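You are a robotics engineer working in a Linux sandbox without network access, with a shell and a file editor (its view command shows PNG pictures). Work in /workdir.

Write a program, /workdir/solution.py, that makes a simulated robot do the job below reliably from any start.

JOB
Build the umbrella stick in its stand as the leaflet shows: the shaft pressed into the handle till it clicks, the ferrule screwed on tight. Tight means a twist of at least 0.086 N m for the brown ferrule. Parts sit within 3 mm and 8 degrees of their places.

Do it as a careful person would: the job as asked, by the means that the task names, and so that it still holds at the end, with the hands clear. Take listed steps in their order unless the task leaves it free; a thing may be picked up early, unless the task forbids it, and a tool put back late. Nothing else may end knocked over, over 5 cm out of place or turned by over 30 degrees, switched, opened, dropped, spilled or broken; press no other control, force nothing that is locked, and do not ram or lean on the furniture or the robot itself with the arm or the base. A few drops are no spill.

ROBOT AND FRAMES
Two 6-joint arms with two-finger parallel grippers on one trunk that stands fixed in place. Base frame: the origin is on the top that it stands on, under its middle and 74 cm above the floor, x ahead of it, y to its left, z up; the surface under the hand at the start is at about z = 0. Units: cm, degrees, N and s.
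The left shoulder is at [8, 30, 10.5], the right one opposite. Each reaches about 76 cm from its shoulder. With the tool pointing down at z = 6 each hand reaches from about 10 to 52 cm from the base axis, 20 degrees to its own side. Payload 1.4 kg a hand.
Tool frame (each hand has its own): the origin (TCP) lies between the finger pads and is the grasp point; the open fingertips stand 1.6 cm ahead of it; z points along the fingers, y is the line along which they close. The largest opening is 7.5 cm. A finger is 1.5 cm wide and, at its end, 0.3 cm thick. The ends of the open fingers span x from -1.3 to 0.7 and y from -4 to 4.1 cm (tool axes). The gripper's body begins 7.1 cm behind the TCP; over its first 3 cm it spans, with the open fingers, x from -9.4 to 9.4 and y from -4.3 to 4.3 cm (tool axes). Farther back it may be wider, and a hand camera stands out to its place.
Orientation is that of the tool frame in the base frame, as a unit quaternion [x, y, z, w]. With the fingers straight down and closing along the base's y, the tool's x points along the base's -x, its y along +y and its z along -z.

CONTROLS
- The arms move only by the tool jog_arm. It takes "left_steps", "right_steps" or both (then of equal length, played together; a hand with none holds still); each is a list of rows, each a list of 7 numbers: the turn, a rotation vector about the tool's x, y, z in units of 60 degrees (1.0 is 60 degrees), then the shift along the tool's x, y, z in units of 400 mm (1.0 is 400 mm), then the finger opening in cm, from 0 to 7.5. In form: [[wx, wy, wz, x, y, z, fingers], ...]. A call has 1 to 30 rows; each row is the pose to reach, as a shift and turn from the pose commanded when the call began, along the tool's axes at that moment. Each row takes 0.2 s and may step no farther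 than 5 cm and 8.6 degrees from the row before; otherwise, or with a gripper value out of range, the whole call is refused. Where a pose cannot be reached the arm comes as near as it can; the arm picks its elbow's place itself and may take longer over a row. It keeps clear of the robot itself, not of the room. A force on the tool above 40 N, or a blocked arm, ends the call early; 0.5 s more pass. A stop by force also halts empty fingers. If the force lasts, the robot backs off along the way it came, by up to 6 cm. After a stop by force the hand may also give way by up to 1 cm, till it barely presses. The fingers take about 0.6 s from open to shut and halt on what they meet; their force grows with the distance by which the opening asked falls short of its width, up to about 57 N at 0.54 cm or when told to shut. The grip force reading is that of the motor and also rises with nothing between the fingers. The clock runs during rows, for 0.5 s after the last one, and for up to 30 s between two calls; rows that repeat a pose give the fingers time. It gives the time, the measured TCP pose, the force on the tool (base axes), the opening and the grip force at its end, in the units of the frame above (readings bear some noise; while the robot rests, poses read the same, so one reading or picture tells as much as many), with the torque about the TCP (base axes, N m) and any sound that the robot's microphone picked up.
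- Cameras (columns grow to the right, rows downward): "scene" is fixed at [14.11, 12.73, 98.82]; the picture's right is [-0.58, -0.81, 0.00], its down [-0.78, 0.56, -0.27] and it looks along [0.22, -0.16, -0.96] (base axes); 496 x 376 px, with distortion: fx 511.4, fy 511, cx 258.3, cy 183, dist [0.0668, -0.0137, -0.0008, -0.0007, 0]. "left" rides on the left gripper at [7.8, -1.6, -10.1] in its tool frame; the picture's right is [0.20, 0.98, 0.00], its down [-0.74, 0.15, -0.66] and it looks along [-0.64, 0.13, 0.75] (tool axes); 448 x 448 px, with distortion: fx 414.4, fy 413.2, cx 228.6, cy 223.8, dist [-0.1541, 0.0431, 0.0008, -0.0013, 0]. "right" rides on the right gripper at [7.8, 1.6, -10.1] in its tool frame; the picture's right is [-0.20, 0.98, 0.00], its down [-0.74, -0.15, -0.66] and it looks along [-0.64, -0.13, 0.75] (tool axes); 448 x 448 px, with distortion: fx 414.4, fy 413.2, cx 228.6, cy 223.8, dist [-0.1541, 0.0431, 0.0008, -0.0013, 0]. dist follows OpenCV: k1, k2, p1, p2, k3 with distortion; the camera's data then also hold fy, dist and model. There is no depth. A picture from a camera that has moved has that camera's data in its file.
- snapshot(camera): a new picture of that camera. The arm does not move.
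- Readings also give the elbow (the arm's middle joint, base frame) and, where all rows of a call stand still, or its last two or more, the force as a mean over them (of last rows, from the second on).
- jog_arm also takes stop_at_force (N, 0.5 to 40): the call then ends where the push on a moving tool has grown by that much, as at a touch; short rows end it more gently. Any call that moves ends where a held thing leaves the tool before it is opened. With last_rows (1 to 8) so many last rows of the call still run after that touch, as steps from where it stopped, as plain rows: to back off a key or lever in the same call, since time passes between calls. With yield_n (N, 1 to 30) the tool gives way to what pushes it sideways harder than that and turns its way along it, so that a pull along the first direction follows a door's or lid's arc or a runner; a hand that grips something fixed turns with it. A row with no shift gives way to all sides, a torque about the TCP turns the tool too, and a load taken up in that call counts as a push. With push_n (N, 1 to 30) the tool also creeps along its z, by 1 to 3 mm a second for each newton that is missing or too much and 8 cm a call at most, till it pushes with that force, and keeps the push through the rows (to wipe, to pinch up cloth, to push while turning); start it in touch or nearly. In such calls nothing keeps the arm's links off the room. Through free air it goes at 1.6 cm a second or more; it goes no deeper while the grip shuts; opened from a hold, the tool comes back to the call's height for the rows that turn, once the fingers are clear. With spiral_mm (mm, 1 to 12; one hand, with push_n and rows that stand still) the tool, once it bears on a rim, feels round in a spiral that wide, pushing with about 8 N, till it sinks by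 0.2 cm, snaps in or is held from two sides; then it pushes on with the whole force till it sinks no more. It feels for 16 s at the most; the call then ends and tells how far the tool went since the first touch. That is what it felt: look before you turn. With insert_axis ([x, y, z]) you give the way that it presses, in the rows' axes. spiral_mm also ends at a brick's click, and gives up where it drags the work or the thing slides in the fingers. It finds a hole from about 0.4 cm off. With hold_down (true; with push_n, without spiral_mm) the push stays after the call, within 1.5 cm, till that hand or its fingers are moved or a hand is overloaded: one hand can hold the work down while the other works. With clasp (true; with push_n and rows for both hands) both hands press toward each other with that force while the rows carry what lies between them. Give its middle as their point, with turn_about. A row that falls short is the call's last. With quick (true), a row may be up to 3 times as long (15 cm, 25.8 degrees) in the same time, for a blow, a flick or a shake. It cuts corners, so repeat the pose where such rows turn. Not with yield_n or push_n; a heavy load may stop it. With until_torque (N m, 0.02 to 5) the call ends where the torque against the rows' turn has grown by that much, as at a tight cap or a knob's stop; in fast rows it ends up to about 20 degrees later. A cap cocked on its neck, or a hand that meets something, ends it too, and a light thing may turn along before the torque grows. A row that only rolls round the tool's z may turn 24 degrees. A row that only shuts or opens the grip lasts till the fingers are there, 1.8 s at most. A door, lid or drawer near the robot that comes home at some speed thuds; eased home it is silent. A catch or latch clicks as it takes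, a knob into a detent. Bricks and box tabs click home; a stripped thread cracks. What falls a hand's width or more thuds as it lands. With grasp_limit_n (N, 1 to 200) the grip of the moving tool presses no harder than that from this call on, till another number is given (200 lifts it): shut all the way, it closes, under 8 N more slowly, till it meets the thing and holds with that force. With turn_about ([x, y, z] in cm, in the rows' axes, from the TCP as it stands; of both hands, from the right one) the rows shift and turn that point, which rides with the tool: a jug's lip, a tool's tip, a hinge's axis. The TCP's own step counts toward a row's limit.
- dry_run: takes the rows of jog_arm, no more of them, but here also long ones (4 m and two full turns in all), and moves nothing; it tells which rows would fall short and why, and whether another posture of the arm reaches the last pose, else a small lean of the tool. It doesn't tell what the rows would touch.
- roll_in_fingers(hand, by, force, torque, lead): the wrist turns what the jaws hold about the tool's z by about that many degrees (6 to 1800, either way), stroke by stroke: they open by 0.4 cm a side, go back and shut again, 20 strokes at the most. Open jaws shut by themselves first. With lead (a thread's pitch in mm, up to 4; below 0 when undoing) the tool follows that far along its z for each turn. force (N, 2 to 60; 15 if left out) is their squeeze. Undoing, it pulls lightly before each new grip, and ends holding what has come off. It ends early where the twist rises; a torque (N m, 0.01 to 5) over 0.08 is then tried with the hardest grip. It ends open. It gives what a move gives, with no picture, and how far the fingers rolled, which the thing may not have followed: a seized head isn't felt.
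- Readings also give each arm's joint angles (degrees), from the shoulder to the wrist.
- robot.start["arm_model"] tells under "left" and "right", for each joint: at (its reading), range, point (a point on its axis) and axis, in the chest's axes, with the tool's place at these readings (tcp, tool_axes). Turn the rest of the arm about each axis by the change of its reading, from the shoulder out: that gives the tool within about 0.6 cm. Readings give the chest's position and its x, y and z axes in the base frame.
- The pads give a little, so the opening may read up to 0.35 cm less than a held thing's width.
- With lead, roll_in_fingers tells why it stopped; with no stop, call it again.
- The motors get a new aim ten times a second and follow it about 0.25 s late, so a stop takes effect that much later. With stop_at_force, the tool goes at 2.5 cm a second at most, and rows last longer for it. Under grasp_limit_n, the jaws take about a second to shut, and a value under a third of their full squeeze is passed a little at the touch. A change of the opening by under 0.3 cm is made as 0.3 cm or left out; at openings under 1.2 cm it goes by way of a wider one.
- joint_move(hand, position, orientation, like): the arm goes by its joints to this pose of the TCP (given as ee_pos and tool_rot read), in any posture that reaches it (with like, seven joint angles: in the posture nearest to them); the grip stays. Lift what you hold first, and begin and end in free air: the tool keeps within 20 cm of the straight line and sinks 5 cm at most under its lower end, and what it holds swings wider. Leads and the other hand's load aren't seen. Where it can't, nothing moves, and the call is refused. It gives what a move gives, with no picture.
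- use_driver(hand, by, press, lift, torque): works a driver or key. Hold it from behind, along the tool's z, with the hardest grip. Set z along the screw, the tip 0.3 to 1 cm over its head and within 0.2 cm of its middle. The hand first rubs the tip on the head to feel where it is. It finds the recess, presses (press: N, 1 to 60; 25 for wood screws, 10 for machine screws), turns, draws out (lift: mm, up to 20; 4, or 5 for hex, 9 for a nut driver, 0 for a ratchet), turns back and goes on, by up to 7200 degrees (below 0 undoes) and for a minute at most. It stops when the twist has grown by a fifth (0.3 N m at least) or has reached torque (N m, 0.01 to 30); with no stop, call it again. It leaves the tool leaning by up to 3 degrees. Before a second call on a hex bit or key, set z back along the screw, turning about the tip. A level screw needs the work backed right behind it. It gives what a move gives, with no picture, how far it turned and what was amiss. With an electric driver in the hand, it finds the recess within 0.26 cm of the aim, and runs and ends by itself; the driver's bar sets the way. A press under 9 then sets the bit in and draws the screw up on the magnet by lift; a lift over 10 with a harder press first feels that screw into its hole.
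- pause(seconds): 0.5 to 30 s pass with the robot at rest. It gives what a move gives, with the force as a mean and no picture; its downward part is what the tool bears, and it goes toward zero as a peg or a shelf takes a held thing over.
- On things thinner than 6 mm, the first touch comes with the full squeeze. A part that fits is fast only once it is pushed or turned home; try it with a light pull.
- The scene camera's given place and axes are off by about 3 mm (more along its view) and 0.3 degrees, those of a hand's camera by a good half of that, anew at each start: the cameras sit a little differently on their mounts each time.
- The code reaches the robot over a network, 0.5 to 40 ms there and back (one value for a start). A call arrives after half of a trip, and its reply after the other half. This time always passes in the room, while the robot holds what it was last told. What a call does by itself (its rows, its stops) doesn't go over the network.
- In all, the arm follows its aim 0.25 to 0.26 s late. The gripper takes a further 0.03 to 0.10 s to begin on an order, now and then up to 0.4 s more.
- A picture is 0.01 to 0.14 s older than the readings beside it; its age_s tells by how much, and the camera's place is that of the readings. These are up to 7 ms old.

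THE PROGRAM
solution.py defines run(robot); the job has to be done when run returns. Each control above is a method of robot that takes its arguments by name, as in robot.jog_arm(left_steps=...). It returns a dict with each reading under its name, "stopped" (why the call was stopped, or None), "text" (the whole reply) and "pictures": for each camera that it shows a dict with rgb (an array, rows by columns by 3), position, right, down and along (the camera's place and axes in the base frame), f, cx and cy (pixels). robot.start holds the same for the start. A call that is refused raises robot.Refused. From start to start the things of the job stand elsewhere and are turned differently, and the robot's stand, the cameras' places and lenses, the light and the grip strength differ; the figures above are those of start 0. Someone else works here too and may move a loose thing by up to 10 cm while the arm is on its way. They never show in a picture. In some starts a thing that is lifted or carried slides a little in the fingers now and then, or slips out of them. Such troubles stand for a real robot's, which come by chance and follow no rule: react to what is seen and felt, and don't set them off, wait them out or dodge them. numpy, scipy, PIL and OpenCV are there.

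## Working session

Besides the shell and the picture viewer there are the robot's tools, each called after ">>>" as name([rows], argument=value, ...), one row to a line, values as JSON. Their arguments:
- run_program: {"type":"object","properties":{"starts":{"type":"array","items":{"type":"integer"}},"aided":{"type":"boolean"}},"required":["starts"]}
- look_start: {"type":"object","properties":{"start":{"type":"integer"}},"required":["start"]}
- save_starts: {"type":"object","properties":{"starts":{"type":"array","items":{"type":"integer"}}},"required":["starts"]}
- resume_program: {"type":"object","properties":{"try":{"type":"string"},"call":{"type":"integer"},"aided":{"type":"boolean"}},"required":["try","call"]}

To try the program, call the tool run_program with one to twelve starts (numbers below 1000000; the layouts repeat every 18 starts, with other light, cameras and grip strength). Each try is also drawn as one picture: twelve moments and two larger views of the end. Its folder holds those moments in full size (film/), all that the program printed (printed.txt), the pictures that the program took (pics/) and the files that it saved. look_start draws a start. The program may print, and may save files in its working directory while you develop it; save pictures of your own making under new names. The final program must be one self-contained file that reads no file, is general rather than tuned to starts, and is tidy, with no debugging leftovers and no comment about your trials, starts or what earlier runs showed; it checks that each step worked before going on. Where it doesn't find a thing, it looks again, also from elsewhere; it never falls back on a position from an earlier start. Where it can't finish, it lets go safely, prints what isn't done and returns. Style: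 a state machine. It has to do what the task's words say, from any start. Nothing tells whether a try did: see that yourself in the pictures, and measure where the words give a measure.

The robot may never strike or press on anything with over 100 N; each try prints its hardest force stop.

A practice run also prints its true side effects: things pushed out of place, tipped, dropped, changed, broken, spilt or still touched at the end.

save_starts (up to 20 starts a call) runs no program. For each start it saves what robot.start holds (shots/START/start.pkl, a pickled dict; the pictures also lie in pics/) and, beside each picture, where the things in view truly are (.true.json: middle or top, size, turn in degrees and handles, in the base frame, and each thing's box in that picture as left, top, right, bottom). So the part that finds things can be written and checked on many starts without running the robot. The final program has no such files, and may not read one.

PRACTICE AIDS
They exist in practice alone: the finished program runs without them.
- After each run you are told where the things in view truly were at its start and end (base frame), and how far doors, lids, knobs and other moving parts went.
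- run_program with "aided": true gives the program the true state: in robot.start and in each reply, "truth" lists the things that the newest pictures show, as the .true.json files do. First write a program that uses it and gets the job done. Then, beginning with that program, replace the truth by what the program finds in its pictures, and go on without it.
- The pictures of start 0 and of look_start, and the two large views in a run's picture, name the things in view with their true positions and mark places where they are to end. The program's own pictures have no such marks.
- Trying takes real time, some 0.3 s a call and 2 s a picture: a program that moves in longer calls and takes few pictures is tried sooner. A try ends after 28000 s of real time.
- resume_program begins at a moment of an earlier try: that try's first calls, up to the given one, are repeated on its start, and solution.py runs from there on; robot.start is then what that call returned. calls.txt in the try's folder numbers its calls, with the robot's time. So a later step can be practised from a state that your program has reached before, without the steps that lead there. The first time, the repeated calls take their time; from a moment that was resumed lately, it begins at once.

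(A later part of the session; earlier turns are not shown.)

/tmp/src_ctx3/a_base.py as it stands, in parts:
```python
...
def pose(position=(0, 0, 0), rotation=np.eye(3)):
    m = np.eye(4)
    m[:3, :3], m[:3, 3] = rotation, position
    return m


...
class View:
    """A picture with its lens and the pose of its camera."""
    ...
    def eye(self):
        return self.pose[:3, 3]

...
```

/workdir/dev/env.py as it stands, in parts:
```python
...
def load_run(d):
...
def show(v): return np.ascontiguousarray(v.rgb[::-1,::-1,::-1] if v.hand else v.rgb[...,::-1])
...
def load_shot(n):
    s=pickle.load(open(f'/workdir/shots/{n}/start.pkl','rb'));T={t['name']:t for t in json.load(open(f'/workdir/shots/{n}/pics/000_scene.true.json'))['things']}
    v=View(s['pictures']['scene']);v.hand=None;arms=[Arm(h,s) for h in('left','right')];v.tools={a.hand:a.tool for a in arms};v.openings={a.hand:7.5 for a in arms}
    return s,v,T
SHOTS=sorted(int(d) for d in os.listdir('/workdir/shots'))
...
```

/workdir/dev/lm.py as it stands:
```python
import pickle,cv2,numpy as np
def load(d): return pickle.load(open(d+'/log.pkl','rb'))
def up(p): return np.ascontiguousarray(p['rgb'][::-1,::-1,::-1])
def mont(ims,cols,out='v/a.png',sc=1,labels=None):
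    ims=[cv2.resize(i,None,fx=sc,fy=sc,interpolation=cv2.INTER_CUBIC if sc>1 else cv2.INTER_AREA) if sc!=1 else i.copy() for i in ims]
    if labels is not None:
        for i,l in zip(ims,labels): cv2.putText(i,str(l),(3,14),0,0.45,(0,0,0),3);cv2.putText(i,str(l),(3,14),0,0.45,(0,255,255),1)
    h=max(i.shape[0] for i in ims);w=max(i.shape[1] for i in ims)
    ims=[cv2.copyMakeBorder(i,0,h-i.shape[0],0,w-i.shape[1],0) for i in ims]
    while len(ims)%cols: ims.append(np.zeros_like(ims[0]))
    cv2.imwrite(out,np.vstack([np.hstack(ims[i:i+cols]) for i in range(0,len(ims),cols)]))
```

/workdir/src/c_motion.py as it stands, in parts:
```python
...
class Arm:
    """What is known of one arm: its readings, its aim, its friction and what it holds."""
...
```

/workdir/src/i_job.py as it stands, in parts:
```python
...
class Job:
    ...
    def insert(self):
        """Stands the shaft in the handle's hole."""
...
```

View /workdir/v/a.png

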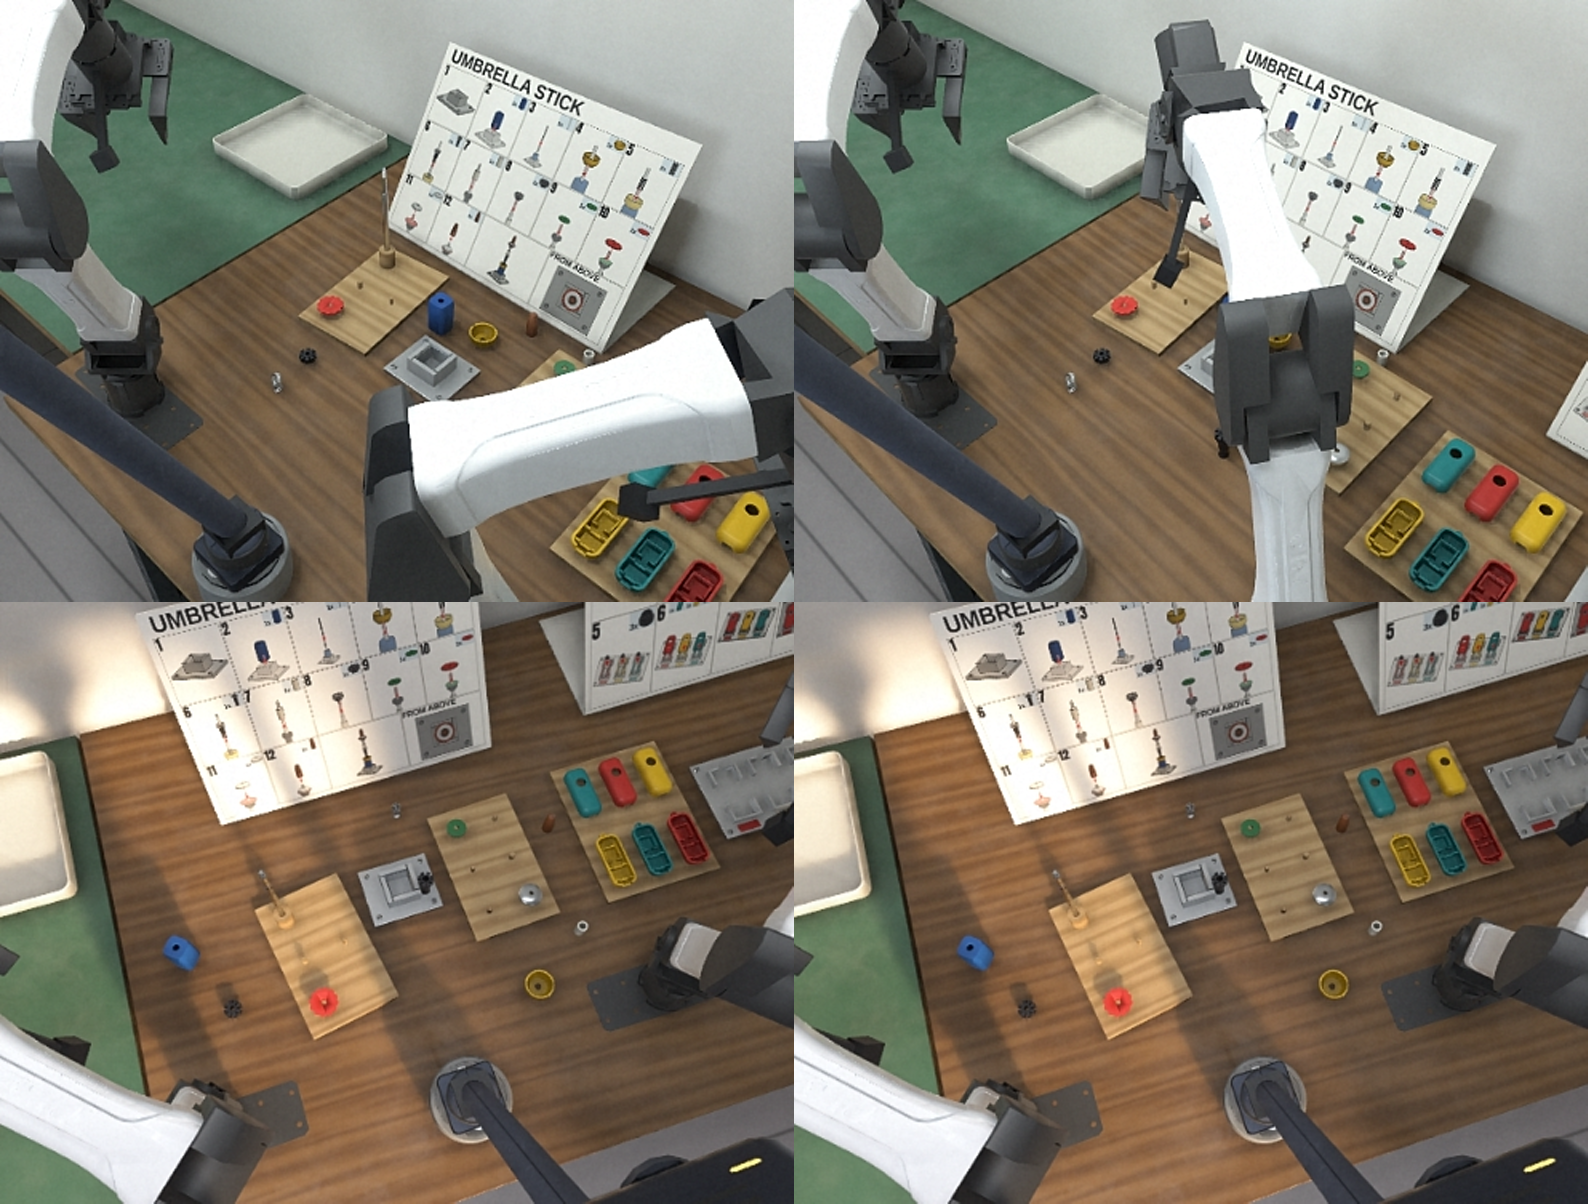

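```bash
cd /workdir && cat > /tmp/a.py <<'E'
import sys;sys.path.insert(0,'/workdir/dev')
from env import *
for n in SHOTS:
    s,v,T=load_shot(n);print(n,n%18,v.eye,v.pose[:3,2],v.focal,v.width,v.height)
for d in sorted(glob.glob('/workdir/runs/018*')):
    s,V,X=load_run(d);v=View(s['pictures']['scene']);n=int(d.split('start')[1]);print(n,n%18,v.eye,v.pose[:3,2],v.focal,v.width,v.height)
a=Arm('right',s);print(a.chain.low,a.chain.high)
print([ (k,T[k]['centre'],T[k].get('size')) for k in T])
E
python /tmp/a.py; cat src/i_job.py | sed -n 1,130p
```

```text
0 0 [14.11 12.73 98.82] [ 0.22 -0.16 -0.96] [511.4 511. ] 496 376
1 1 [15.36  1.6  99.16] [ 0.15  0.01 -0.99] [369.9 369.6] 496 376
2 2 [15.35 -4.21 97.56] [ 0.17  0.01 -0.99] [417.4 417.1] 496 376
3 3 [-8.89  5.13 93.41] [ 0.39 -0.07 -0.92] [496.3 495.9] 496 376
4 4 [ -6.09 -16.77  98.85] [ 0.38  0.19 -0.91] [480.  479.6] 496 376
5 5 [ 10.39  -4.32 101.75] [ 0.13  0.13 -0.98] [424.2 423.9] 496 376
6 6 [ -0.82  -8.03 133.28] [ 0.22  0.05 -0.97] [511.4 511. ] 496 376
7 7 [-6.08  0.55 94.15] [ 0.35 -0.   -0.94] [427.8 427.4] 496 376
8 8 [ -3.33 -18.41  96.11] [ 0.33  0.25 -0.91] [492.5 492. ] 496 376
9 9 [  7.31  -3.49 100.55] [ 0.19  0.08 -0.98] [395.6 395.2] 496 376
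10 10 [-4.2   8.12 94.19] [ 0.35 -0.07 -0.93] [431.  430.6] 496 376
11 11 [  2.62 -10.22 100.1 ] [ 0.14  0.14 -0.98] [398.1 397.7] 496 376
12 12 [-13.52 -37.48  89.72] [ 0.38  0.49 -0.79] [511.4 511. ] 496 376
13 13 [ 9.09  2.12 98.61] [ 0.17  0.01 -0.99] [481.8 481.4] 496 376
14 14 [13.21 -5.53 94.88] [ 0.17  0.02 -0.99] [451.5 451.1] 496 376
15 15 [-11.2   -2.3   93.03] [ 0.36  0.07 -0.93] [416.7 416.3] 496 376
16 16 [ 3.29 -5.06 96.65] [ 0.2   0.09 -0.98] [391.6 391.2] 496 376
17 17 [ 5.45  1.72 95.78] [ 0.23 -0.02 -0.97] [491.1 490.6] 496 376
25 7 [  5.61 -26.06  93.52] [ 0.22  0.31 -0.93] [416.4 416.1] 496 376
31 13 [ 5.03  9.48 97.21] [ 0.21 -0.09 -0.97] [407.9 407.6] 496 376
32 14 [  7.31 -16.24  91.9 ] [ 0.26  0.14 -0.95] [418.4 418. ] 496 376
43 7 [ 9.83 11.9  97.89] [ 0.17 -0.15 -0.97] [415.9 415.5] 496 376
49 13 [-6.64 -7.57 93.63] [ 0.32  0.15 -0.94] [429.5 429.1] 496 376
50 14 [ -0.93  -9.46 127.3 ] [ 0.25  0.06 -0.97] [511.4 511. ] 496 376
1004 14 [ -6.16 -41.23  75.05] [ 0.45  0.46 -0.76] [458.3 457.9] 496 376
2013 15 [ 5.07  3.03 98.29] [ 0.18  0.01 -0.98] [415.8 415.4] 496 376
55 1 [-16.09   5.53 126.91] [ 0.37 -0.03 -0.93] [511.4 511. ] 496 376
56 2 [ 2.12 17.23 92.31] [ 0.33 -0.21 -0.92] [499.1 498.7] 496 376
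57 3 [-2.86  1.37 95.7 ] [ 0.3  -0.01 -0.95] [428.7 428.3] 496 376
60 6 [-14.71  -2.78 129.67] [ 0.33  0.01 -0.95] [511.4 511. ] 496 376
61 7 [ 11.64 -20.04  96.59] [ 0.15  0.23 -0.96] [408.3 408. ] 496 376
63 9 [-9.58 -3.51 95.44] [ 0.4   0.08 -0.91] [453.3 452.9] 496 376
64 10 [  4.27 -21.71  94.38] [ 0.25  0.26 -0.93] [400.  399.6] 496 376
66 12 [-20.15 -44.24  81.82] [ 0.54  0.5  -0.67] [511.4 511. ] 496 376
69 15 [-4.25 -3.88 95.61] [ 0.28  0.08 -0.96] [390.2 389.9] 496 376
70 16 [-5.18  9.17 93.89] [ 0.34 -0.11 -0.94] [445.7 445.3] 496 376
71 17 [-1.9  10.81 92.87] [ 0.36 -0.14 -0.92] [511.4 511. ] 496 376
[-148.  -88.    2.  -88.    2. -118.] [173. 118. 175.  88. 178. 118.]
[('square blue handle', [32.3, 29.9, 2.8], [3.0, 3.0, 5.6]), ('yellow tip cup', [43.0, -10.0, 0.9], [3.8, 3.8, 1.8]), ('slim runner', [36.4, 3.9, 2.2], [2.3, 2.3, 4.4]), ('white stop sleeve', [44.2, -1.4, 1.1], [1.4, 1.4, 2.2]), ('top notch', [38.7, -1.7, 0.7], [2.4, 2.4, 1.3]), ('green felt washer', [33.0, -12.4, 2.1], [2.8, 2.8, 0.3]), ('red rosette', [24.1, 18.6, 2.1], [3.8, 3.8, 0.3]), ('silver top cap', [19.7, -17.5, 2.3], [3.2, 3.2, 0.8]), ('short shaft', [37.0, 18.0, 9.7], [0.8, 0.8, 17.5]), ('brown ferrule', [43.2, -15.6, 1.9], [1.6, 1.6, 3.8]), ('teal upper shell', [35.8, -30.5, 1.8], [3.4, 7.8, 1.8]), ('red upper shell', [35.8, -36.0, 1.8], [3.4, 7.8, 1.8]), ('yellow upper shell', [35.8, -41.5, 1.8], [3.4, 7.8, 1.8]), ('shell board', [30.0, -36.0, 0.5], [17.0, 22.0, 0.9]), ('yellow lower shell', [24.6, -30.5, 1.7], [3.4, 8.5, 1.5]), ('peg board', [30.4, 15.3, 2.0], [12.5, 20.0, 3.9])]


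# ---------------------------------------------------------------------------------- the job

State = enum.Enum("State", "WAKE SURVEY NEXT FIND PICK SET_ASIDE SEAT INSERT PRESS THREAD SCREW CHECK RECOVER FINISH")
MOUNTING = {"handle": State.SEAT, "shaft": State.INSERT}
MOUTHS = {"handle": SOCKET_RIM, "shaft": HANDLE_TOP}
TIGHT = 0.086               # N m that the ferrule needs
TWIST_MARGIN = 0.035        # N m by which the measured twist has to pass that
SEEN = 0.43                 # score from which a part counts as seen on the stand
PATIENCE = 6                # troubles that are put up with for one part


class Job:
    """The state machine. Each state is the method of its name and returns the state that follows."""

    def __init__(self, robot):
        self.rig = Rig(robot)
        self.bench = Bench(self.rig)
        self.planner = Planner(self.rig, self.bench)
        self.todo, self.name = list(PARTS), None
        self.arm, self.direct = self.rig.right, True
        self.target, self.joined = None, False
        self.troubles, self.set_asides, self.doubts = collections.Counter(), collections.Counter(), []
        self.unseen = set()

    def work(self, state=State.WAKE):
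        while state is not None:
            self.rig.log("==", state.name, self.name)  #DBG
            self.rig.tag = f"{state.name} {self.name}"  #DBG
            if hasattr(self.rig, "calls"): _checkpoint(self, state)  #DBG
            if STOP_AFTER and STOP_AFTER == (state.name, self.name): return  #DBG
            try:
                state = getattr(self, state.name.lower())()
            except (Trouble, ArithmeticError, LookupError, ValueError, cv2.error) as trouble:
                self.rig.log("TROUBLE", trouble, "" if isinstance(trouble, Trouble) else __import__("traceback").format_exc())  #DBG
                print(f"{(self.name or 'survey').capitalize()}: {trouble}.")
                self.troubles[self.name] += 1
                state = State.RECOVER if self.troubles[self.name] <= PATIENCE else State.FINISH

    # -- getting to know the table

    def wake(self):
        """Lifts both hands straight up, clear of anything that may stand near them, and finds the stand."""
        for arm in self.rig.arms:
            x, y, z = arm.tool[:3, 3]
            path = [arm.chain.motors(pose([x, y, h], leaning(0, np.interp(h, [13, 16, 25], [0, 14, 40]))), -3)
                    for h in np.linspace(z + 1, 25, 12)]
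            if z < 20 and lean_of(arm.tool) < 10:
                self.rig.follow(arm, [q for q in path if q is not None], 1.5)
                self.rig.regain(arm)
        self.rig.obstacles["shaft"] = [prism(pose([35, 0, 0]), (20, 34), top=18.6)]
        self.bench.overview()
        self.bench.find_fixtures()
        return State.SURVEY

    def survey(self):
        """Calibrates the arms and finds every part."""
        self.bench.calibrate()
        if not self.bench.find_holder():
            raise Trouble("the shaft is not to be seen")
        for name in SEARCH_ORDER:
            self.bench.find(name, self.bench.scenes)
        self.bench.find_clutter()
        return State.NEXT

    def next(self):
        """Chooses the next part; first comes any that lies so that the stick would bar the way to it."""
        if not self.todo:
            return State.FINISH
        self.name, self.direct, self.joined = self.todo[0], True, False
        for name in self.todo[2:] if "shaft" in self.todo else ():
            thing = self.bench.things.get(name)
            if thing and tilt_of(thing) > 20 and not self.set_asides[name] and not self.planner.will_be_free(thing):
                self.set_asides[name] += 1
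                if self.planner.grasp(thing, False):
                    self.name, self.direct = name, False
                    break
        return State.PICK if self.name in self.bench.things else State.FIND

    def find(self):
        """Looks for a part that is not where it was: from above first, then with the hands' cameras."""
        bench, name = self.bench, self.name
        bench.overview()
        bench.follow_boards()
        bench.forget(name)
        if name == "shaft" and bench.find_holder() or bench.find(name, bench.scenes) or bench.sweep(name):
            self.unseen.discard(name)
            bench.find_clutter()
            return State.PICK
        if name not in self.unseen:
            raise Trouble("it is not to be seen")
        self.doubts.append(f"the {name} was let go on the stick but not seen there")
        return self.tick_off()

    # -- taking a part and putting it down

    def glance(self, arm, thing, reach):
        """Corrects a resting part's bearing from one picture. Returns whether it still lies where it was seen."""
        view, screens = self.rig.snapshot(arm), self.bench.screens(thing.name, middle_of(thing))
        before, camera, tilt = thing.place, view.pose, 1.0 if tilt_of(thing) > 3 else 1e-3
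        score = [locate([view], thing, (span, span, span), screens)[0] for span in (reach, 0.25)][-1]
        fit([view], {thing: [1e-3, 1e-3, 1e-3, tilt, tilt, 3], view: [1e-3, 1e-3, 1e-3, 0.4, 0.4, 0.4]}, screens)
        shift = carry(camera @ inverse(view.pose), middle_of(thing)) - carry(before, thing.shape.middle)
        shift -= unit(middle_of(thing) - view.eye) * (shift @ unit(middle_of(thing) - view.eye))
        self.rig.log("glance", _record("glance", [view], [thing]), round(score, 2), shift, turn_of(thing.place[:3, :3] @ before[:3, :3].T), _truth(self.rig, thing.name))  #DBG
        thing.place = moved(thing.place, carry(before, thing.shape.middle) + shift - middle_of(thing))
        return score > 0.25 and norm(shift) < 1.0

    def make_room(self, thing):
        """Turns to the nearest loose neighbour of a part that no hand can get at."""
        near = [(norm(middle_of(other) - middle_of(thing)), name) for name, other in self.bench.things.items()
                if name in self.todo and name not in (thing.name, "shaft", *DISCS) and self.set_asides[name] < 2]
        for distance, name in sorted(near):
            if distance < 12 and self.planner.grasp(self.bench.things[name], False):
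                self.set_asides[name] += 1
                self.name, self.direct = name, False
                return State.PICK
        self.bench.forget(thing.name)
        raise Trouble("no hand can get at it")

    def pick(self):
        """Takes the part: so that it can be mounted if that can be done, or else so as to set it aside."""
        rig, name = self.rig, self.name
        thing, part = self.bench.things[name], PARTS[name]
        grasp, self.joined = self.planner.grasp(thing, self.direct), False
        if grasp is None and self.direct:
            grasp, self.direct = self.planner.grasp(thing, False), False
        if grasp is None:
            return self.make_room(thing)
```

```bash
cd /workdir && sed -n 130,529p src/i_job.py
```

```text
            return self.make_room(thing)
        arm = self.arm = grasp.arm
        rig.log("grasp", arm.hand, self.direct, "lean %.0f world %.0f az %.0f open %.1f" % (lean_of(grasp.hold), lean_of(thing.place @ grasp.hold), azimuth_of(thing.place @ grasp.hold), grasp.opening), thing.place[:3, 3])  #DBG
        self.bench.park(rig.other(arm))
        arm.grip = OPEN
        rig.travel(arm, arm.chain.motors(moved(thing.place @ grasp.hold, grasp.rise), 0.5))
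        for share, reach in ((0.7, 0.6), (0.35, 0.5)):
            rig.slide(arm, moved(thing.place @ grasp.hold, share * grasp.rise), 0.8)
            if not self.glance(arm, thing, reach):
                raise Trouble("it is no longer where it was")
            arm.grip = grasp.opening
        goal = thing.place @ grasp.hold
        rig.slide(arm, goal, 0.5)
        rig.settle(arm, goal, TIP, (0.12, 0.12, 1.5, 2.0), tries=8)
        if self.bench.lies_flat(thing):
            self.sink(0.45, arm.tool[:3, 3])
        rig.squeeze(arm, part.squeeze)
        rig.log("gripped", arm.opening, STATES[-1][1][arm.hand][4])  #DBG
        if abs(arm.opening - part.width + 0.05) > 0.3:
            raise Trouble("the fingers did not close on it")
        held = arm.load = Thing(name, inverse(arm.tool) @ thing.place, arm)
        axis = held.place[:3, 2]
        held.place = moved(held.place, rotation=swing(axis, axis * [1, 0, 1]), about=carry(held.place, UP * part.grip))
        held.place[1, 3] = 0
        self.bench.forget(name)
        rig.slide(arm, moved(arm.tool, 5.0 * UP), 0.6)
        view = rig.snapshot(arm)  #DBG
        rig.log("lifted", _record("lifted", [view], [held]), arm.opening, round(locate([view], held.at(held.place), (0.4, 0.2, 0.4))[0], 2), _truth(rig, name))  #DBG
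        self.check_hold()
        return MOUNTING.get(name, State.THREAD) if self.direct else State.SET_ASIDE

    def check_hold(self):
        if self.arm.opening < max(PARTS[self.name].width - 0.9, 0.35):
            self.arm.load = None
            raise Trouble("it slipped out of the fingers")

    def let_go(self, spare=1.4):
        """Opens the fingers and draws the hand away: backward from the stand, upward from the table."""
        rig, arm = self.rig, self.arm
        rig.set_grip(arm, min(OPEN, PARTS[self.name].width + spare))
        arm.load, tool = None, arm.tool
        at_stand = norm((tool - self.bench.things["stand"].place)[:2, 3]) < 3.5
        away = -5 * unit(np.cross(tool[:3, 1], UP)) + 0.5 * UP if at_stand else 4.5 * UP - 2 * tool[:3, 2]
        if rig.straight(arm, moved(tool, away)) is not None:
            rig.slide(arm, moved(tool, away), 0.8)

    def put_down(self):
        """Sets the held part on a free spot of the table, and returns that spot."""
        rig, arm = self.rig, self.arm
        place = self.planner.resting_place(arm)
        goal = release_pose(arm.load, place)
        rig.log("resting place", place[:3, 3], place[:3, 2], lean_of(goal))  #DBG
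        self.bench.park(rig.other(arm))
        self.bench.mind_clutter(place[:3, 3])
        rig.travel(arm, arm.chain.motors(moved(goal, 6 * UP), 0.5))
        self.check_hold()
        rig.slide(arm, moved(goal, 0.8 * UP), 0.6)
        rig.slide(arm, moved(goal, -0.2 * UP), 0.3, learn=False)
        self.let_go()
        self.bench.note(self.name, Thing(self.name, place))
        return middle_of(self.bench.things[self.name])

    def set_aside(self):
        """Puts the part where it is easier to take, and looks at how it has come to rest."""
        bench, name = self.bench, self.name
        self.set_asides[name] += 1
        if self.set_asides[name] > PATIENCE:
            return State.FINISH
        point = self.put_down()
        bench.views, bench.tried = [], []
        score, thing = bench.verify(name, point, True)
        if score < 0.35:
            raise Trouble("it did not stay where it was put")
        bench.note(name, thing)
        return State.NEXT

    # -- bringing a part to the stand

    def mounted(self):
        """The things that are in the stand, each where it belongs."""
        stand = self.bench.things["stand"].place
        return [Thing(name, stand @ pose(UP * part.seat)) for name, part in PARTS.items() if name not in self.todo]

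    def built(self):
        """What the next part goes into or onto, as one thing with the stand's frame."""
        stand, names = self.bench.things["stand"], [thing.name for thing in self.mounted()]
        names = [name for name in names[1:] if name != "spring"] or names
        lofts = [loft + UP * PARTS[name].seat for name in names for loft in SHAPES[name].lofts]
        return Thing("stand", stand.place, shape=Shape(*(lofts or stand.shape.lofts)))

    def foot(self):
        return (self.arm.tool @ self.arm.load.place)[:3, 3]

    def height(self):
        """How high the held part's foot is in the stand."""
        return carry(inverse(self.target.place), self.foot())[2]

    def mate(self, level, offset=(0, 0, 0)):
        """The tool pose that has the held part in line with the target, its foot at a level."""
        held, target = self.arm.load, self.target.place
        now = (self.arm.tool @ held.place)[:3, :3]
        rotation = swing(now[:, 2], target[:3, 2]) @ now
        if self.name == "handle":
            rotation = spin(2, wrap(heading(target[:3, 0]) - heading(rotation[:, 0]), 90)) @ rotation
        return pose(carry(target, UP * level) + offset, rotation) @ inverse(held.place)

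    def bring(self, level):
        """Carries the part over the stand, and sets the other hand's camera to watch it meet its target at a level."""
        rig, arm, helper = self.rig, self.arm, self.rig.other(self.arm)
        self.target, hold = self.built(), inverse(arm.load.place)
        self.bench.mind_clutter(self.target.place[:3, 3])
        stances = (self.planner.stance(arm, self.name, hold, caution) for caution in (1.0, 0.4))
        stance = next((stance for stance in stances if stance is not None), None)
        if stance is None:
            self.direct = False
            raise Trouble("it sits in the fingers so that it cannot be brought to the stand")
        rig.travel(arm, arm.chain.motors(moved(stance, UP * (level + 2.2)) @ hold, 0.5))
        working = arm.chain.motors(moved(stance, UP * level) @ hold, 0.5)
        bearing, point = azimuth_of(stance @ hold) - 90 * arm.chain.side, stance[:3, 3] + UP * (level + 0.5)
        helper.grip = OPEN
        rig.travel(helper, self.bench.vantage(helper, point, bearing, 50 if level > 10 else 38, 20, working)[1])
        self.check_hold()
        self.measure(0.8)
        rig.slide(arm, self.mate(level + 0.6), 0.5)

    def measure(self, reach=0.3):
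        """Finds the held part and its target in both hands' pictures."""
        rig, held, target = self.rig, self.arm.load, self.target
        self.check_hold()
        views = [rig.snapshot(self.arm), rig.snapshot(rig.other(self.arm))]
        before = held.place, target.place  #DBG
        target.shape.middle = UP * self.height()
        support = track(views, held, target, reach)
        rig.log("measure", _record("measure", views, [held, target]), support.pop("options"), "held", held.place[:3, 3] - before[0][:3, 3], turn_of(held.place[:3, :3] @ before[0][:3, :3].T)[1].round(1), "target", carry(target.place, UP * self.height()) - carry(before[1], UP * self.height()), (target.place[:2, 2] * 57.3).round(1), np.array([v[0] for v in support.values()]).round(1),  #DBG
                "rel", carry(inverse(target.place), self.foot()), "tilt %.1f" % angle_between((self.arm.tool @ held.place)[:3, 2], target.place[:3, 2]), _truth(rig, held.name))  #DBG

    def course(self, point):
        """How a point of the hand moves for each cm that it rises by the shoulder alone."""
        way = self.arm.chain.twists(self.arm.links, point)[:3, 1]
        return way / way[2]

    def line_up(self, level, gap, play, offset):
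        """Brings the foot to a gap over a level, so that sinking by the shoulder alone takes it into its target."""
        arm = self.arm
        within = np.array([play, 0.6 * gap, 1.3, 1.5 if self.name == "handle" else 10])
        for attempt in range(5):
            self.measure(0.6 if attempt == 0 else 0.3)
            course, foot = self.course(self.foot()), arm.load.place[:3, 3]
            goal = self.mate(level, offset + gap * course)
            if self.rig.settle(arm, goal, foot, within * (1.3 + 0.15 * attempt), course, 0) <= 1:
                return
            self.rig.settle(arm, goal, foot, within, course, 8)

    def sink(self, depth, point):
        """Lowers a point of the hand by the shoulder alone, which moves it straighter than all joints together do."""
        arm = self.arm
        q = arm.q  #DBG
        aims, slope = np.tile(arm.q + arm.rest, (6, 1)), arm.chain.twists(arm.links, point)[2, 1]
        aims[:, 1] = arm.q[1] + arm.lag[1, 1] - depth / slope * np.array([0.3, 0.55, 0.8, 1, 1, 1])
        self.rig.send(arm, aims)
        self.rig.log("sank", round(depth, 2), "dq", arm.q - q, arm.force)  #DBG

    def enter(self, level, play, tries=6):
        """Gets the part's foot past an edge at a level; when it catches, lifts it and aims anew, a little beside."""
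        for attempt in range(tries):
            offset = 0.5 * play * min(attempt, 4) * spin(2, 137 * attempt)[:, 0]
            self.line_up(level, 0.45 if self.name in ("shaft", "spring") else 0.33, play, offset)
            upright = self.target.place
            self.sink(self.height() - level + 0.85, self.foot())
            self.measure(0.8)
            height, beside = self.height(), norm(carry(inverse(self.target.place), self.foot())[:2])
            self.target.place = upright
            self.rig.log("enter", attempt, "depth %.2f beside %.2f" % (level - height, beside))  #DBG
            if height < level - 0.35 and beside < 0.33:
                self.joined = True
                return True
            self.rig.slide(self.arm, self.mate(level + 0.55), 0.3, learn=False)
        return False

    def lower(self, level):
        """Leads the part down along its target step by step; where it binds, tries again a little beside."""
        rig, binds = self.rig, 0
        while self.height() > level + 0.35 and binds < 4:
            start, upright = self.height(), self.target.place
            goal = max(level, start - (1.2 if binds else 1.8))
            rig.slide(self.arm, self.mate(goal), 0.4, learn=False)
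            rig.log("lowered", "%.2f for %.2f" % (self.height(), goal), carry(inverse(upright), self.foot())[:2])  #DBG
            if self.height() > goal + min(0.6, 0.6 * (start - goal)):
                binds += 1
                self.measure(0.8)
                self.joined = self.height() < MOUTHS.get(self.name, SHAFT_TIP) - 0.6
                self.target.place = upright
                if not self.joined:
                    raise Trouble("it catches at the very start")
                relieved = self.mate(self.height() + 0.3, 0.12 * spin(2, 137 * binds)[:, 0])
                rig.slide(self.arm, relieved, 0.3, learn=False)
                rig.settle(self.arm, relieved, self.arm.load.place[:3, 3], (0.1, 0.2, 1.3, 3.0), tries=5)

    # -- mounting

    def seat(self):
        """Sets the handle into the stand's socket."""
        self.bring(SOCKET_RIM)
        if not self.enter(SOCKET_RIM, 0.08):
            raise Trouble("it does not go into the socket")
        self.lower(PARTS["handle"].seat - 0.1)
        self.let_go()
        return State.CHECK

    def insert(self):
        """Stands the shaft in the handle's hole."""
        self.bring(HANDLE_TOP)
        if not self.enter(HANDLE_TOP, 0.05):
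            raise Trouble("it does not go into the handle")
        self.lower(PARTS["shaft"].seat + 0.1)
        self.rig.set_grip(self.arm, 3.0)
        self.arm.load = None
        return State.PRESS

    def press(self):
        """Takes the shaft higher up with the hand nearly upright, and presses it straight down till it clicks."""
        rig, arm, base = self.rig, self.arm, self.target.place[:3, 3]
        azimuth = heading(base - arm.chain.base)
        tools = [pose(base + UP * z - leaning(azimuth, lean) @ (0, 0, 0.3), leaning(azimuth, lean))
                 for z, lean in ((12.3, 55), (14.8, 40), (14.8, 28), (14.0, 15))]
        for tool in tools[:-1]:
            rig.slide(arm, tool, 1.0)
        rig.heard = ""
        for strongest in (24, 30, 36):
            rig.slide(arm, tools[-1], 1.0)
            rig.settle(arm, tools[-1], within=(0.12, 0.3, 1.0, 3.0), tries=5)
            rig.squeeze(arm, 200)
            if arm.opening < 0.4:
                raise Trouble("it does not stand in the handle")
            q, top = arm.q, arm.tool[2, 3]
            per_newton = -deg(arm.chain.twists(arm.links, base + 5 * UP)[2]) / 100 / STIFFNESS
            for force in np.linspace(6, strongest, 6):
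                aim = q + arm.rest + per_newton * force
                rig.send(arm, [(arm.aim + aim) / 2, aim, aim])
                rig.log("press", force, (top - arm.tool[2, 3]).round(2), arm.force)  #DBG
                if rig.clicked() or arm.tool[2, 3] < top - 1.0:
                    break
            rig.send(arm, np.linspace(arm.aim, arm.q + arm.rest, 5)[1:])
            rig.set_grip(arm, 3.0)
            if rig.clicked():
                break
        else:
            self.doubts.append("the shaft gave no click")
        for tool in tools[-2:0:-1]:
            rig.slide(arm, tool, 1.0)
        self.let_go(2.2)
        return State.CHECK

    def thread(self):
        """Puts a part over the shaft's tip and leads it down as far as the hand can follow."""
        part = PARTS[self.name]
        self.bring(SHAFT_TIP)
        if not self.enter(SHAFT_TIP, 0.05 if part.seat > SHAFT_STEP else 0.07):
            raise Trouble("it does not go over the tip")
        if self.name == "ferrule":
            self.rig.set_grip(self.arm, 3.8)
            self.arm.load = None
            return State.SCREW
        if part.seat < SHAFT_STEP:
            self.lower(SHAFT_STEP + 0.6)
        if part.seat > SHAFT_STEP or self.enter(SHAFT_STEP, 0.04, 4):
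            room = 7.1 / max(np.cos(rad(lean_of(self.arm.tool))), 0.1)
            self.lower(max(part.seat + 0.8, SHAFT_TIP - room - part.grip, 10.0))
        self.let_go()
        return State.CHECK

    def swing_round(self, azimuth, speed, sink=0.0):
        """Swings the hand about the stick's axis, to an azimuth that counts from the line to its shoulder."""
        arm, centre = self.arm, carry(self.target.place, UP * (PARTS["ferrule"].seat + 0.1 - sink))
        radial = heading(centre - arm.chain.base)
        now = wrap(azimuth_of(arm.tool) - radial)
        path = [arm.chain.motors(pose(centre) @ hold_on("ferrule", radial + a, 40), 0)
                for a in np.linspace(now, azimuth, int(abs(azimuth - now) / 5) + 2)[1:]]
        if any(q is None for q in path):
            raise Trouble("the hand cannot swing round the stick")
        self.rig.follow(arm, path, speed, learn=False)
        return arm.torque[2] + np.cross(arm.tool[:3, 3] - centre, arm.force)[2] / 100

    def stroke(self, squeeze, stops=(10, -10, -30, -45)):
        """Turns the ferrule on by a quarter, unless it slips in the fingers. Returns the mean torque at some stops."""
        self.swing_round(45, 4.0)
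        self.rig.squeeze(self.arm, squeeze)
        if self.arm.opening < 1.0:
            raise Trouble("it is not on the tip")
        torques = [self.swing_round(azimuth, 3.0, 0.35) for azimuth in stops]
        self.rig.snapshot(self.arm) if len(stops) > 1 else None  #DBG
        self.rig.log("stroke", squeeze, np.array(torques), np.mean(torques).round(3), STATES[-1][1][self.arm.hand][4], _truth(self.rig, "ferrule"), _truth(self.rig, "shaft"))  #DBG
        self.rig.set_grip(self.arm, 3.8)
        return np.mean(torques)

    def screw(self):
        """Screws the ferrule on. The fingers are the torque limiter, and the twist is what they bear beyond free running."""
        rig, arm = self.rig, self.arm
        self.bench.park(rig.other(arm))
        rig.slide(arm, pose(carry(self.target.place, UP * (PARTS["ferrule"].seat + 0.4))) @ hold_on("ferrule", azimuth_of(arm.tool), 40))
        for _ in range(9):
            self.stroke(8, [-45])
        free = np.mean([self.stroke(8) for _ in range(4)])
        squeeze, twists = 36, [0.0]
        while min(twists[-2:]) < TIGHT + TWIST_MARGIN and len(twists) < 24:
            twists.append(self.stroke(squeeze) - free)
            if 0.05 < min(twists[-2:]) and twists[-1] < TIGHT + TWIST_MARGIN:
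                squeeze = min(squeeze + 6, 66)
        print(f"Ferrule: twist {np.mean(twists[-2:]):.2f} N m.")
        rig.log("twists", np.array(twists))  #DBG
        if np.mean(twists[-2:]) < TIGHT:
            self.doubts.append("the ferrule did not come tight")
        self.swing_round(-8, 4.0)
        rig.squeeze(arm, 12)
        self.swing_round(4, 0.8, 0.4)
        rig.snapshot(arm), rig.log("turned back", _truth(rig, "ferrule"), _truth(rig, "shaft"))  #DBG
        self.let_go()
        return State.CHECK

    # -- checking and recovering

    def seen_on_stand(self, views, level):
        """How clearly the best of some pictures shows the part on the stand's axis, its foot at a level."""
        scores = [0.0]
        for view in views:
            stick = self.built()
            thing = Thing(self.name, stick.place @ pose(UP * level))
            stick.shape.middle = UP * level + thing.shape.middle
            locate([view], stick, (0.8, 0.8, 0.3), [thing], edge_chart)
            edges, colour = (locate([view], thing.at(stick.place @ pose(UP * level)), (0.25,) * 3, [stick], charting)[0]
                             for charting in (edge_chart, colour_chart))
            scores.append(edges * colour ** 0.25)
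        self.rig.log("on stand", round(level, 2), np.array(scores[1:]), _record("check", views, [thing, stick]), _truth(self.rig, self.name), _truth(self.rig, "handle"))  #DBG
        return max(scores)

    def check(self):
        """Looks whether the part has reached its seat; one that hangs higher up is taken off and put on again."""
        bench, name, seat = self.bench, self.name, PARTS[self.name].seat
        stand = bench.things["stand"].place
        views, bench.views, bench.tried = [self.rig.snapshot(arm) for arm in self.rig.arms], [], []
        self.joined = False
        for _ in range(3):
            if self.seen_on_stand(views, seat) > SEEN:
                return self.tick_off()
            if bench.look(carry(stand, UP * seat + SHAPES[name].middle), 24, 35):
                views = bench.views[-1:]
        low, high = {"handle": (1.4, SOCKET_RIM), "shaft": (4.4, HANDLE_TOP)}.get(name, (max(seat + 0.6, SHAFT_STEP), SHAFT_TIP))
        score, level = max((self.seen_on_stand(bench.views, level), level) for level in np.arange(low, high + 0.3, 0.5))
        if score < SEEN:
            self.unseen.add(name)
            raise Trouble("it is not to be seen on the stand")
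        bench.note(name, Thing(name, stand @ pose(UP * level)))
        self.troubles[name] += 1
        return State.PICK if self.troubles[name] <= PATIENCE else State.FINISH

    def tick_off(self):
        self.todo.remove(self.name)
        self.rig.obstacles["stick"] = [p for thing in self.mounted() for p in footprint(thing)]
        return State.NEXT

    def recover(self):
        """Gets the hand free after a trouble, and chooses how to go on."""
        arm = self.arm
        if self.name is None:
            return State.WAKE
        if arm.load is not None:
            self.check_hold()
        self.bench.park(self.rig.other(arm))
        if arm.load is None or self.joined:
            self.let_go()
            return State.CHECK if self.joined else State.FIND
        if self.rig.straight(arm, moved(arm.tool, 2 * UP)) is not None:
            self.rig.slide(arm, moved(arm.tool, 2 * UP), 0.5)
        again = self.direct and (self.troubles[self.name] % 2 or self.name in ("shaft", *DISCS))
        return MOUNTING.get(self.name, State.THREAD) if again else State.SET_ASIDE

    def finish(self):
        """Lets go of whatever is held, takes the hands away, and says what is not done."""
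        steps = [self.let_go if self.joined else self.put_down] * (self.arm.load is not None)
        steps += [functools.partial(self.rig.set_grip, self.arm, OPEN)] * (self.arm.grip < 1)
        for step in steps + [functools.partial(self.bench.park, arm) for arm in self.rig.arms]:
            try:
                step()
            except (Trouble, ArithmeticError, LookupError, ValueError) as trouble:
                print(f"Clearing the hands: {trouble}.")
        undone = [f"the {name} is not on the stick" for name in self.todo] + self.doubts
        print(f"Not done: {'; '.join(undone)}." if undone else "The umbrella stick is built.")


def run(robot):
    # DBG-BEGIN
    try:
        if RESUME:
            job, state = _resume(robot, RESUME)
            return job.work(state)
        return Job(robot).work()
    finally:
        _dump(robot)
    # DBG-END
    Job(robot).work()
```

>>> save_starts(starts=[102,120,138,156,174,104,122,140,158,176,106,124,142,107,125,109,112,114,116,118])

```text
shots/102: start.pkl, pics/000_scene.true.json, pics/000_right.true.json, pics/000_left.true.json
shots/120: start.pkl, pics/000_scene.true.json, pics/000_right.true.json, pics/000_left.true.json
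shots/138: start.pkl, pics/000_scene.true.json, pics/000_right.true.json, pics/000_left.true.json
shots/156: start.pkl, pics/000_scene.true.json, pics/000_right.true.json, pics/000_left.true.json
shots/174: start.pkl, pics/000_scene.true.json, pics/000_right.true.json, pics/000_left.true.json
shots/104: start.pkl, pics/000_scene.true.json, pics/000_right.true.json, pics/000_left.true.json
shots/122: start.pkl, pics/000_scene.true.json, pics/000_right.true.json, pics/000_left.true.json
shots/140: start.pkl, pics/000_scene.true.json, pics/000_right.true.json, pics/000_left.true.json
shots/158: start.pkl, pics/000_scene.true.json, pics/000_right.true.json, pics/000_left.true.json
shots/176: start.pkl, pics/000_scene.true.json, pics/000_right.true.json, pics/000_left.true.json
shots/106: start.pkl, pics/000_scene.true.json, pics/000_right.true.json, pics/000_left.true.json
shots/124: start.pkl, pics/000_scene.true.json, pics/000_right.true.json, pics/000_left.true.json
shots/142: start.pkl, pics/000_scene.true.json, pics/000_right.true.json, pics/000_left.true.json
shots/107: start.pkl, pics/000_scene.true.json, pics/000_right.true.json, pics/000_left.true.json
shots/125: start.pkl, pics/000_scene.true.json, pics/000_right.true.json, pics/000_left.true.json
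shots/109: start.pkl, pics/000_scene.true.json, pics/000_right.true.json, pics/000_left.true.json
shots/112: start.pkl, pics/000_scene.true.json, pics/000_right.true.json, pics/000_left.true.json
shots/114: start.pkl, pics/000_scene.true.json, pics/000_right.true.json, pics/000_left.true.json
shots/116: start.pkl, pics/000_scene.true.json, pics/000_right.true.json, pics/000_left.true.json
shots/118: start.pkl, pics/000_scene.true.json, pics/000_right.true.json, pics/000_left.true.json
```

>>> save_starts(starts=[200,201,202,203,204,205,206,207,208,209,210,211,212,213,214,215,216,217,218,219])

```text
shots/200: start.pkl, pics/000_scene.true.json, pics/000_right.true.json, pics/000_left.true.json
shots/201: start.pkl, pics/000_scene.true.json, pics/000_right.true.json, pics/000_left.true.json
shots/202: start.pkl, pics/000_scene.true.json, pics/000_right.true.json, pics/000_left.true.json
shots/203: start.pkl, pics/000_scene.true.json, pics/000_right.true.json, pics/000_left.true.json
shots/204: start.pkl, pics/000_scene.true.json, pics/000_right.true.json, pics/000_left.true.json
shots/205: start.pkl, pics/000_scene.true.json, pics/000_right.true.json, pics/000_left.true.json
shots/206: start.pkl, pics/000_scene.true.json, pics/000_right.true.json, pics/000_left.true.json
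shots/207: start.pkl, pics/000_scene.true.json, pics/000_right.true.json, pics/000_left.true.json
shots/208: start.pkl, pics/000_scene.true.json, pics/000_right.true.json, pics/000_left.true.json
shots/209: start.pkl, pics/000_scene.true.json, pics/000_right.true.json, pics/000_left.true.json
shots/210: start.pkl, pics/000_scene.true.json, pics/000_right.true.json, pics/000_left.true.json
shots/211: start.pkl, pics/000_scene.true.json, pics/000_right.true.json, pics/000_left.true.json
shots/212: start.pkl, pics/000_scene.true.json, pics/000_right.true.json, pics/000_left.true.json
shots/213: start.pkl, pics/000_scene.true.json, pics/000_right.true.json, pics/000_left.true.json
shots/214: start.pkl, pics/000_scene.true.json, pics/000_right.true.json, pics/000_left.true.json
shots/215: start.pkl, pics/000_scene.true.json, pics/000_right.true.json, pics/000_left.true.json
shots/216: start.pkl, pics/000_scene.true.json, pics/000_right.true.json, pics/000_left.true.json
shots/217: start.pkl, pics/000_scene.true.json, pics/000_right.true.json, pics/000_left.true.json
shots/218: start.pkl, pics/000_scene.true.json, pics/000_right.true.json, pics/000_left.true.json
shots/219: start.pkl, pics/000_scene.true.json, pics/000_right.true.json, pics/000_left.true.json
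```

>>> save_starts(starts=[220,221,222,223,224,225,226,227,228,229,230,231,232,233,234,235,236,237,238,239])

```text
shots/220: start.pkl, pics/000_scene.true.json, pics/000_right.true.json, pics/000_left.true.json
shots/221: start.pkl, pics/000_scene.true.json, pics/000_right.true.json, pics/000_left.true.json
shots/222: start.pkl, pics/000_scene.true.json, pics/000_right.true.json, pics/000_left.true.json
shots/223: start.pkl, pics/000_scene.true.json, pics/000_right.true.json, pics/000_left.true.json
shots/224: start.pkl, pics/000_scene.true.json, pics/000_right.true.json, pics/000_left.true.json
shots/225: start.pkl, pics/000_scene.true.json, pics/000_right.true.json, pics/000_left.true.json
shots/226: start.pkl, pics/000_scene.true.json, pics/000_right.true.json, pics/000_left.true.json
shots/227: start.pkl, pics/000_scene.true.json, pics/000_right.true.json, pics/000_left.true.json
shots/228: start.pkl, pics/000_scene.true.json, pics/000_right.true.json, pics/000_left.true.json
shots/229: start.pkl, pics/000_scene.true.json, pics/000_right.true.json, pics/000_left.true.json
shots/230: start.pkl, pics/000_scene.true.json, pics/000_right.true.json, pics/000_left.true.json
shots/231: start.pkl, pics/000_scene.true.json, pics/000_right.true.json, pics/000_left.true.json
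shots/232: start.pkl, pics/000_scene.true.json, pics/000_right.true.json, pics/000_left.true.json
shots/233: start.pkl, pics/000_scene.true.json, pics/000_right.true.json, pics/000_left.true.json
shots/234: start.pkl, pics/000_scene.true.json, pics/000_right.true.json, pics/000_left.true.json
shots/235: start.pkl, pics/000_scene.true.json, pics/000_right.true.json, pics/000_left.true.json
shots/236: start.pkl, pics/000_scene.true.json, pics/000_right.true.json, pics/000_left.true.json
shots/237: start.pkl, pics/000_scene.true.json, pics/000_right.true.json, pics/000_left.true.json
shots/238: start.pkl, pics/000_scene.true.json, pics/000_right.true.json, pics/000_left.true.json
shots/239: start.pkl, pics/000_scene.true.json, pics/000_right.true.json, pics/000_left.true.json
```

```bash
cd /workdir && cat > /tmp/a.py <<'E'
import sys;sys.path.insert(0,'/workdir/dev')
from env import *
ims=[]
R=[]
for n in SHOTS:
    if n<100 or n>1000: continue
    s,v,T=load_shot(n);R.append((n,v,T))
for n,v,T in sorted(R,key=lambda r:r[0]%18):
    print(n,n%18,v.eye.round(0),v.focal[0].round(0),[ (k[:5],T[k]['centre'][:2],round(T[k]['yaw'])) for k in T if 'stand' in k or 'peg' in k or 'rack' in k])
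E
python /tmp/a.py; python - <<'E'
import json
d=json.load(open('/workdir/shots/200/pics/000_scene.true.json'));print([t['name'] for t in d['things']]);print(d['things'][0])
E
```

```text
216 0 [ 15.  -5. 100.] 472.0 []
234 0 [  5. -20.  95.] 457.0 []
109 1 [-3. -7. 94.] 414.0 []
217 1 [ 10. -26.  94.] 394.0 []
235 1 [ 9.  6. 98.] 477.0 []
200 2 [15.  2. 98.] 441.0 []
218 2 [ 5.  4. 95.] 482.0 []
236 2 [13.  3. 97.] 448.0 []
201 3 [-0.  7. 96.] 450.0 []
219 3 [-7. -0. 94.] 414.0 []
237 3 [-3. 11. 95.] 437.0 []
112 4 [ 11.  -7. 104.] 426.0 [('peg b', [40.9, 21.8], -94)]
202 4 [-11.  -6.  99.] 511.0 [('peg b', [40.9, 21.8], -94)]
220 4 [  7. -17. 102.] 438.0 [('peg b', [40.9, 21.8], -94)]
238 4 [ 12. -14. 103.] 433.0 [('peg b', [40.9, 21.8], -94)]
203 5 [ 11. -26.  97.] 508.0 []
221 5 [-15. -79.  96.] 511.0 []
239 5 [ -3. -10.  97.] 444.0 []
114 6 [  5. -22.  96.] 392.0 []
204 6 [-2.  5. 97.] 377.0 []
222 6 [ 4. -0. 99.] 400.0 []
205 7 [ 4. -5. 97.] 390.0 []
223 7 [12.  2. 99.] 377.0 []
116 8 [  2.  -3. 100.] 388.0 []
206 8 [ 10. -14. 100.] 438.0 []
224 8 [ 13.  -4. 101.] 397.0 []
207 9 [  2. -20.  97.] 404.0 []
225 9 [-2.  3. 98.] 394.0 []
118 10 [12. -4. 99.] 383.0 [('peg b', [36.7, 21.1], -80)]
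208 10 [16. 18. 98.] 459.0 []
226 10 [  8. -22.  95.] 410.0 [('peg b', [36.7, 21.1], -80)]
209 11 [ 2. 23. 97.] 360.0 [('peg b', [30.3, 17.8], -87)]
227 11 [  8. -17. 100.] 425.0 [('peg b', [30.3, 17.8], -87)]
102 12 [-23. -48.  77.] 511.0 [('peg b', [40.2, 20.3], -85)]
120 12 [-26. -50.  72.] 511.0 [('peg b', [40.2, 20.3], -85)]
138 12 [ -1.  37. 132.] 511.0 [('peg b', [40.2, 20.3], -85)]
156 12 [-19. -42.  84.] 511.0 [('peg b', [40.2, 20.3], -85)]
174 12 [-18. -44.  83.] 511.0 [('peg b', [40.2, 20.3], -85)]
210 12 [ -7.  36. 131.] 511.0 [('peg b', [40.2, 20.3], -85)]
228 12 [-24. -51.  74.] 511.0 [('peg b', [40.2, 20.3], -85)]
211 13 [-5. -9. 94.] 420.0 []
229 13 [-8. -4. 94.] 459.0 []
104 14 [ 13. -13.  94.] 412.0 [('peg b', [33.1, 24.4], -74)]
122 14 [ 4. -8. 92.] 444.0 [('peg b', [33.1, 24.4], -74)]
140 14 [ -1. -34.  82.] 459.0 [('peg b', [33.1, 24.4], -74)]
158 14 [ 7. -1. 93.] 477.0 [('peg b', [33.1, 24.4], -74)]
176 14 [ 12. -22.  92.] 420.0 [('peg b', [33.1, 24.4], -74)]
212 14 [ -0. -13.  90.] 432.0 [('peg b', [33.1, 24.4], -74)]
230 14 [11.  8. 94.] 509.0 [('peg b', [33.1, 24.4], -74)]
213 15 [ 10. -29.  93.] 381.0 [('peg b', [30.4, 15.3], -92)]
231 15 [ 1. -0. 97.] 393.0 []
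106 16 [ -4.  -7. 131.] 511.0 []
124 16 [  4. -16.  95.] 375.0 []
142 16 [-5.  7. 94.] 502.0 []
214 16 [ 3. -4. 97.] 394.0 []
232 16 [-14.  -2. 128.] 511.0 []
107 17 [  3. -21.  92.] 430.0 [('peg b', [33.7, 22.6], -105)]
125 17 [ 7. -2. 96.] 476.0 [('peg b', [33.7, 22.6], -105)]
215 17 [ 8. -5. 96.] 431.0 [('peg b', [33.7, 22.6], -105)]
233 17 [  8. -13.  95.] 399.0 [('peg b', [33.7, 22.6], -105)]
['square blue handle', 'yellow tip cup', 'buffer spring', 'slim runner', 'white stop sleeve', 'top notch', 'green felt washer', 'red rosette', 'silver top cap', 'short shaft', 'brown ferrule', 'red upper shell', 'teal upper shell', 'yellow upper shell', 'shell board', 'teal lower shell']
{'name': 'square blue handle', 'centre': [43.3, 13.5, 2.8], 'size': [3.0, 3.0, 5.6], 'yaw': -150.0, 'tilt': 0, 'foot_top_z': [0.0, 5.6], 'box': [188, 125, 207, 146]}
```

```bash
cd /workdir && cat > /tmp/a.py <<'E'
import sys;sys.path.insert(0,'/workdir/dev')
from env import *
ims=[]
for n in (221,120,138,228,140,210,209,232,213):
    s,v,T=load_shot(n);im=show(v).copy();cv2.putText(im,str(n),(5,20),0,.7,(0,255,255),2);ims.append(im)
cv2.imwrite('/workdir/v/a.png',np.vstack([np.hstack(ims[i:i+3]) for i in (0,3,6)]))
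E
python /tmp/a.py
```

```text
(no output)
```

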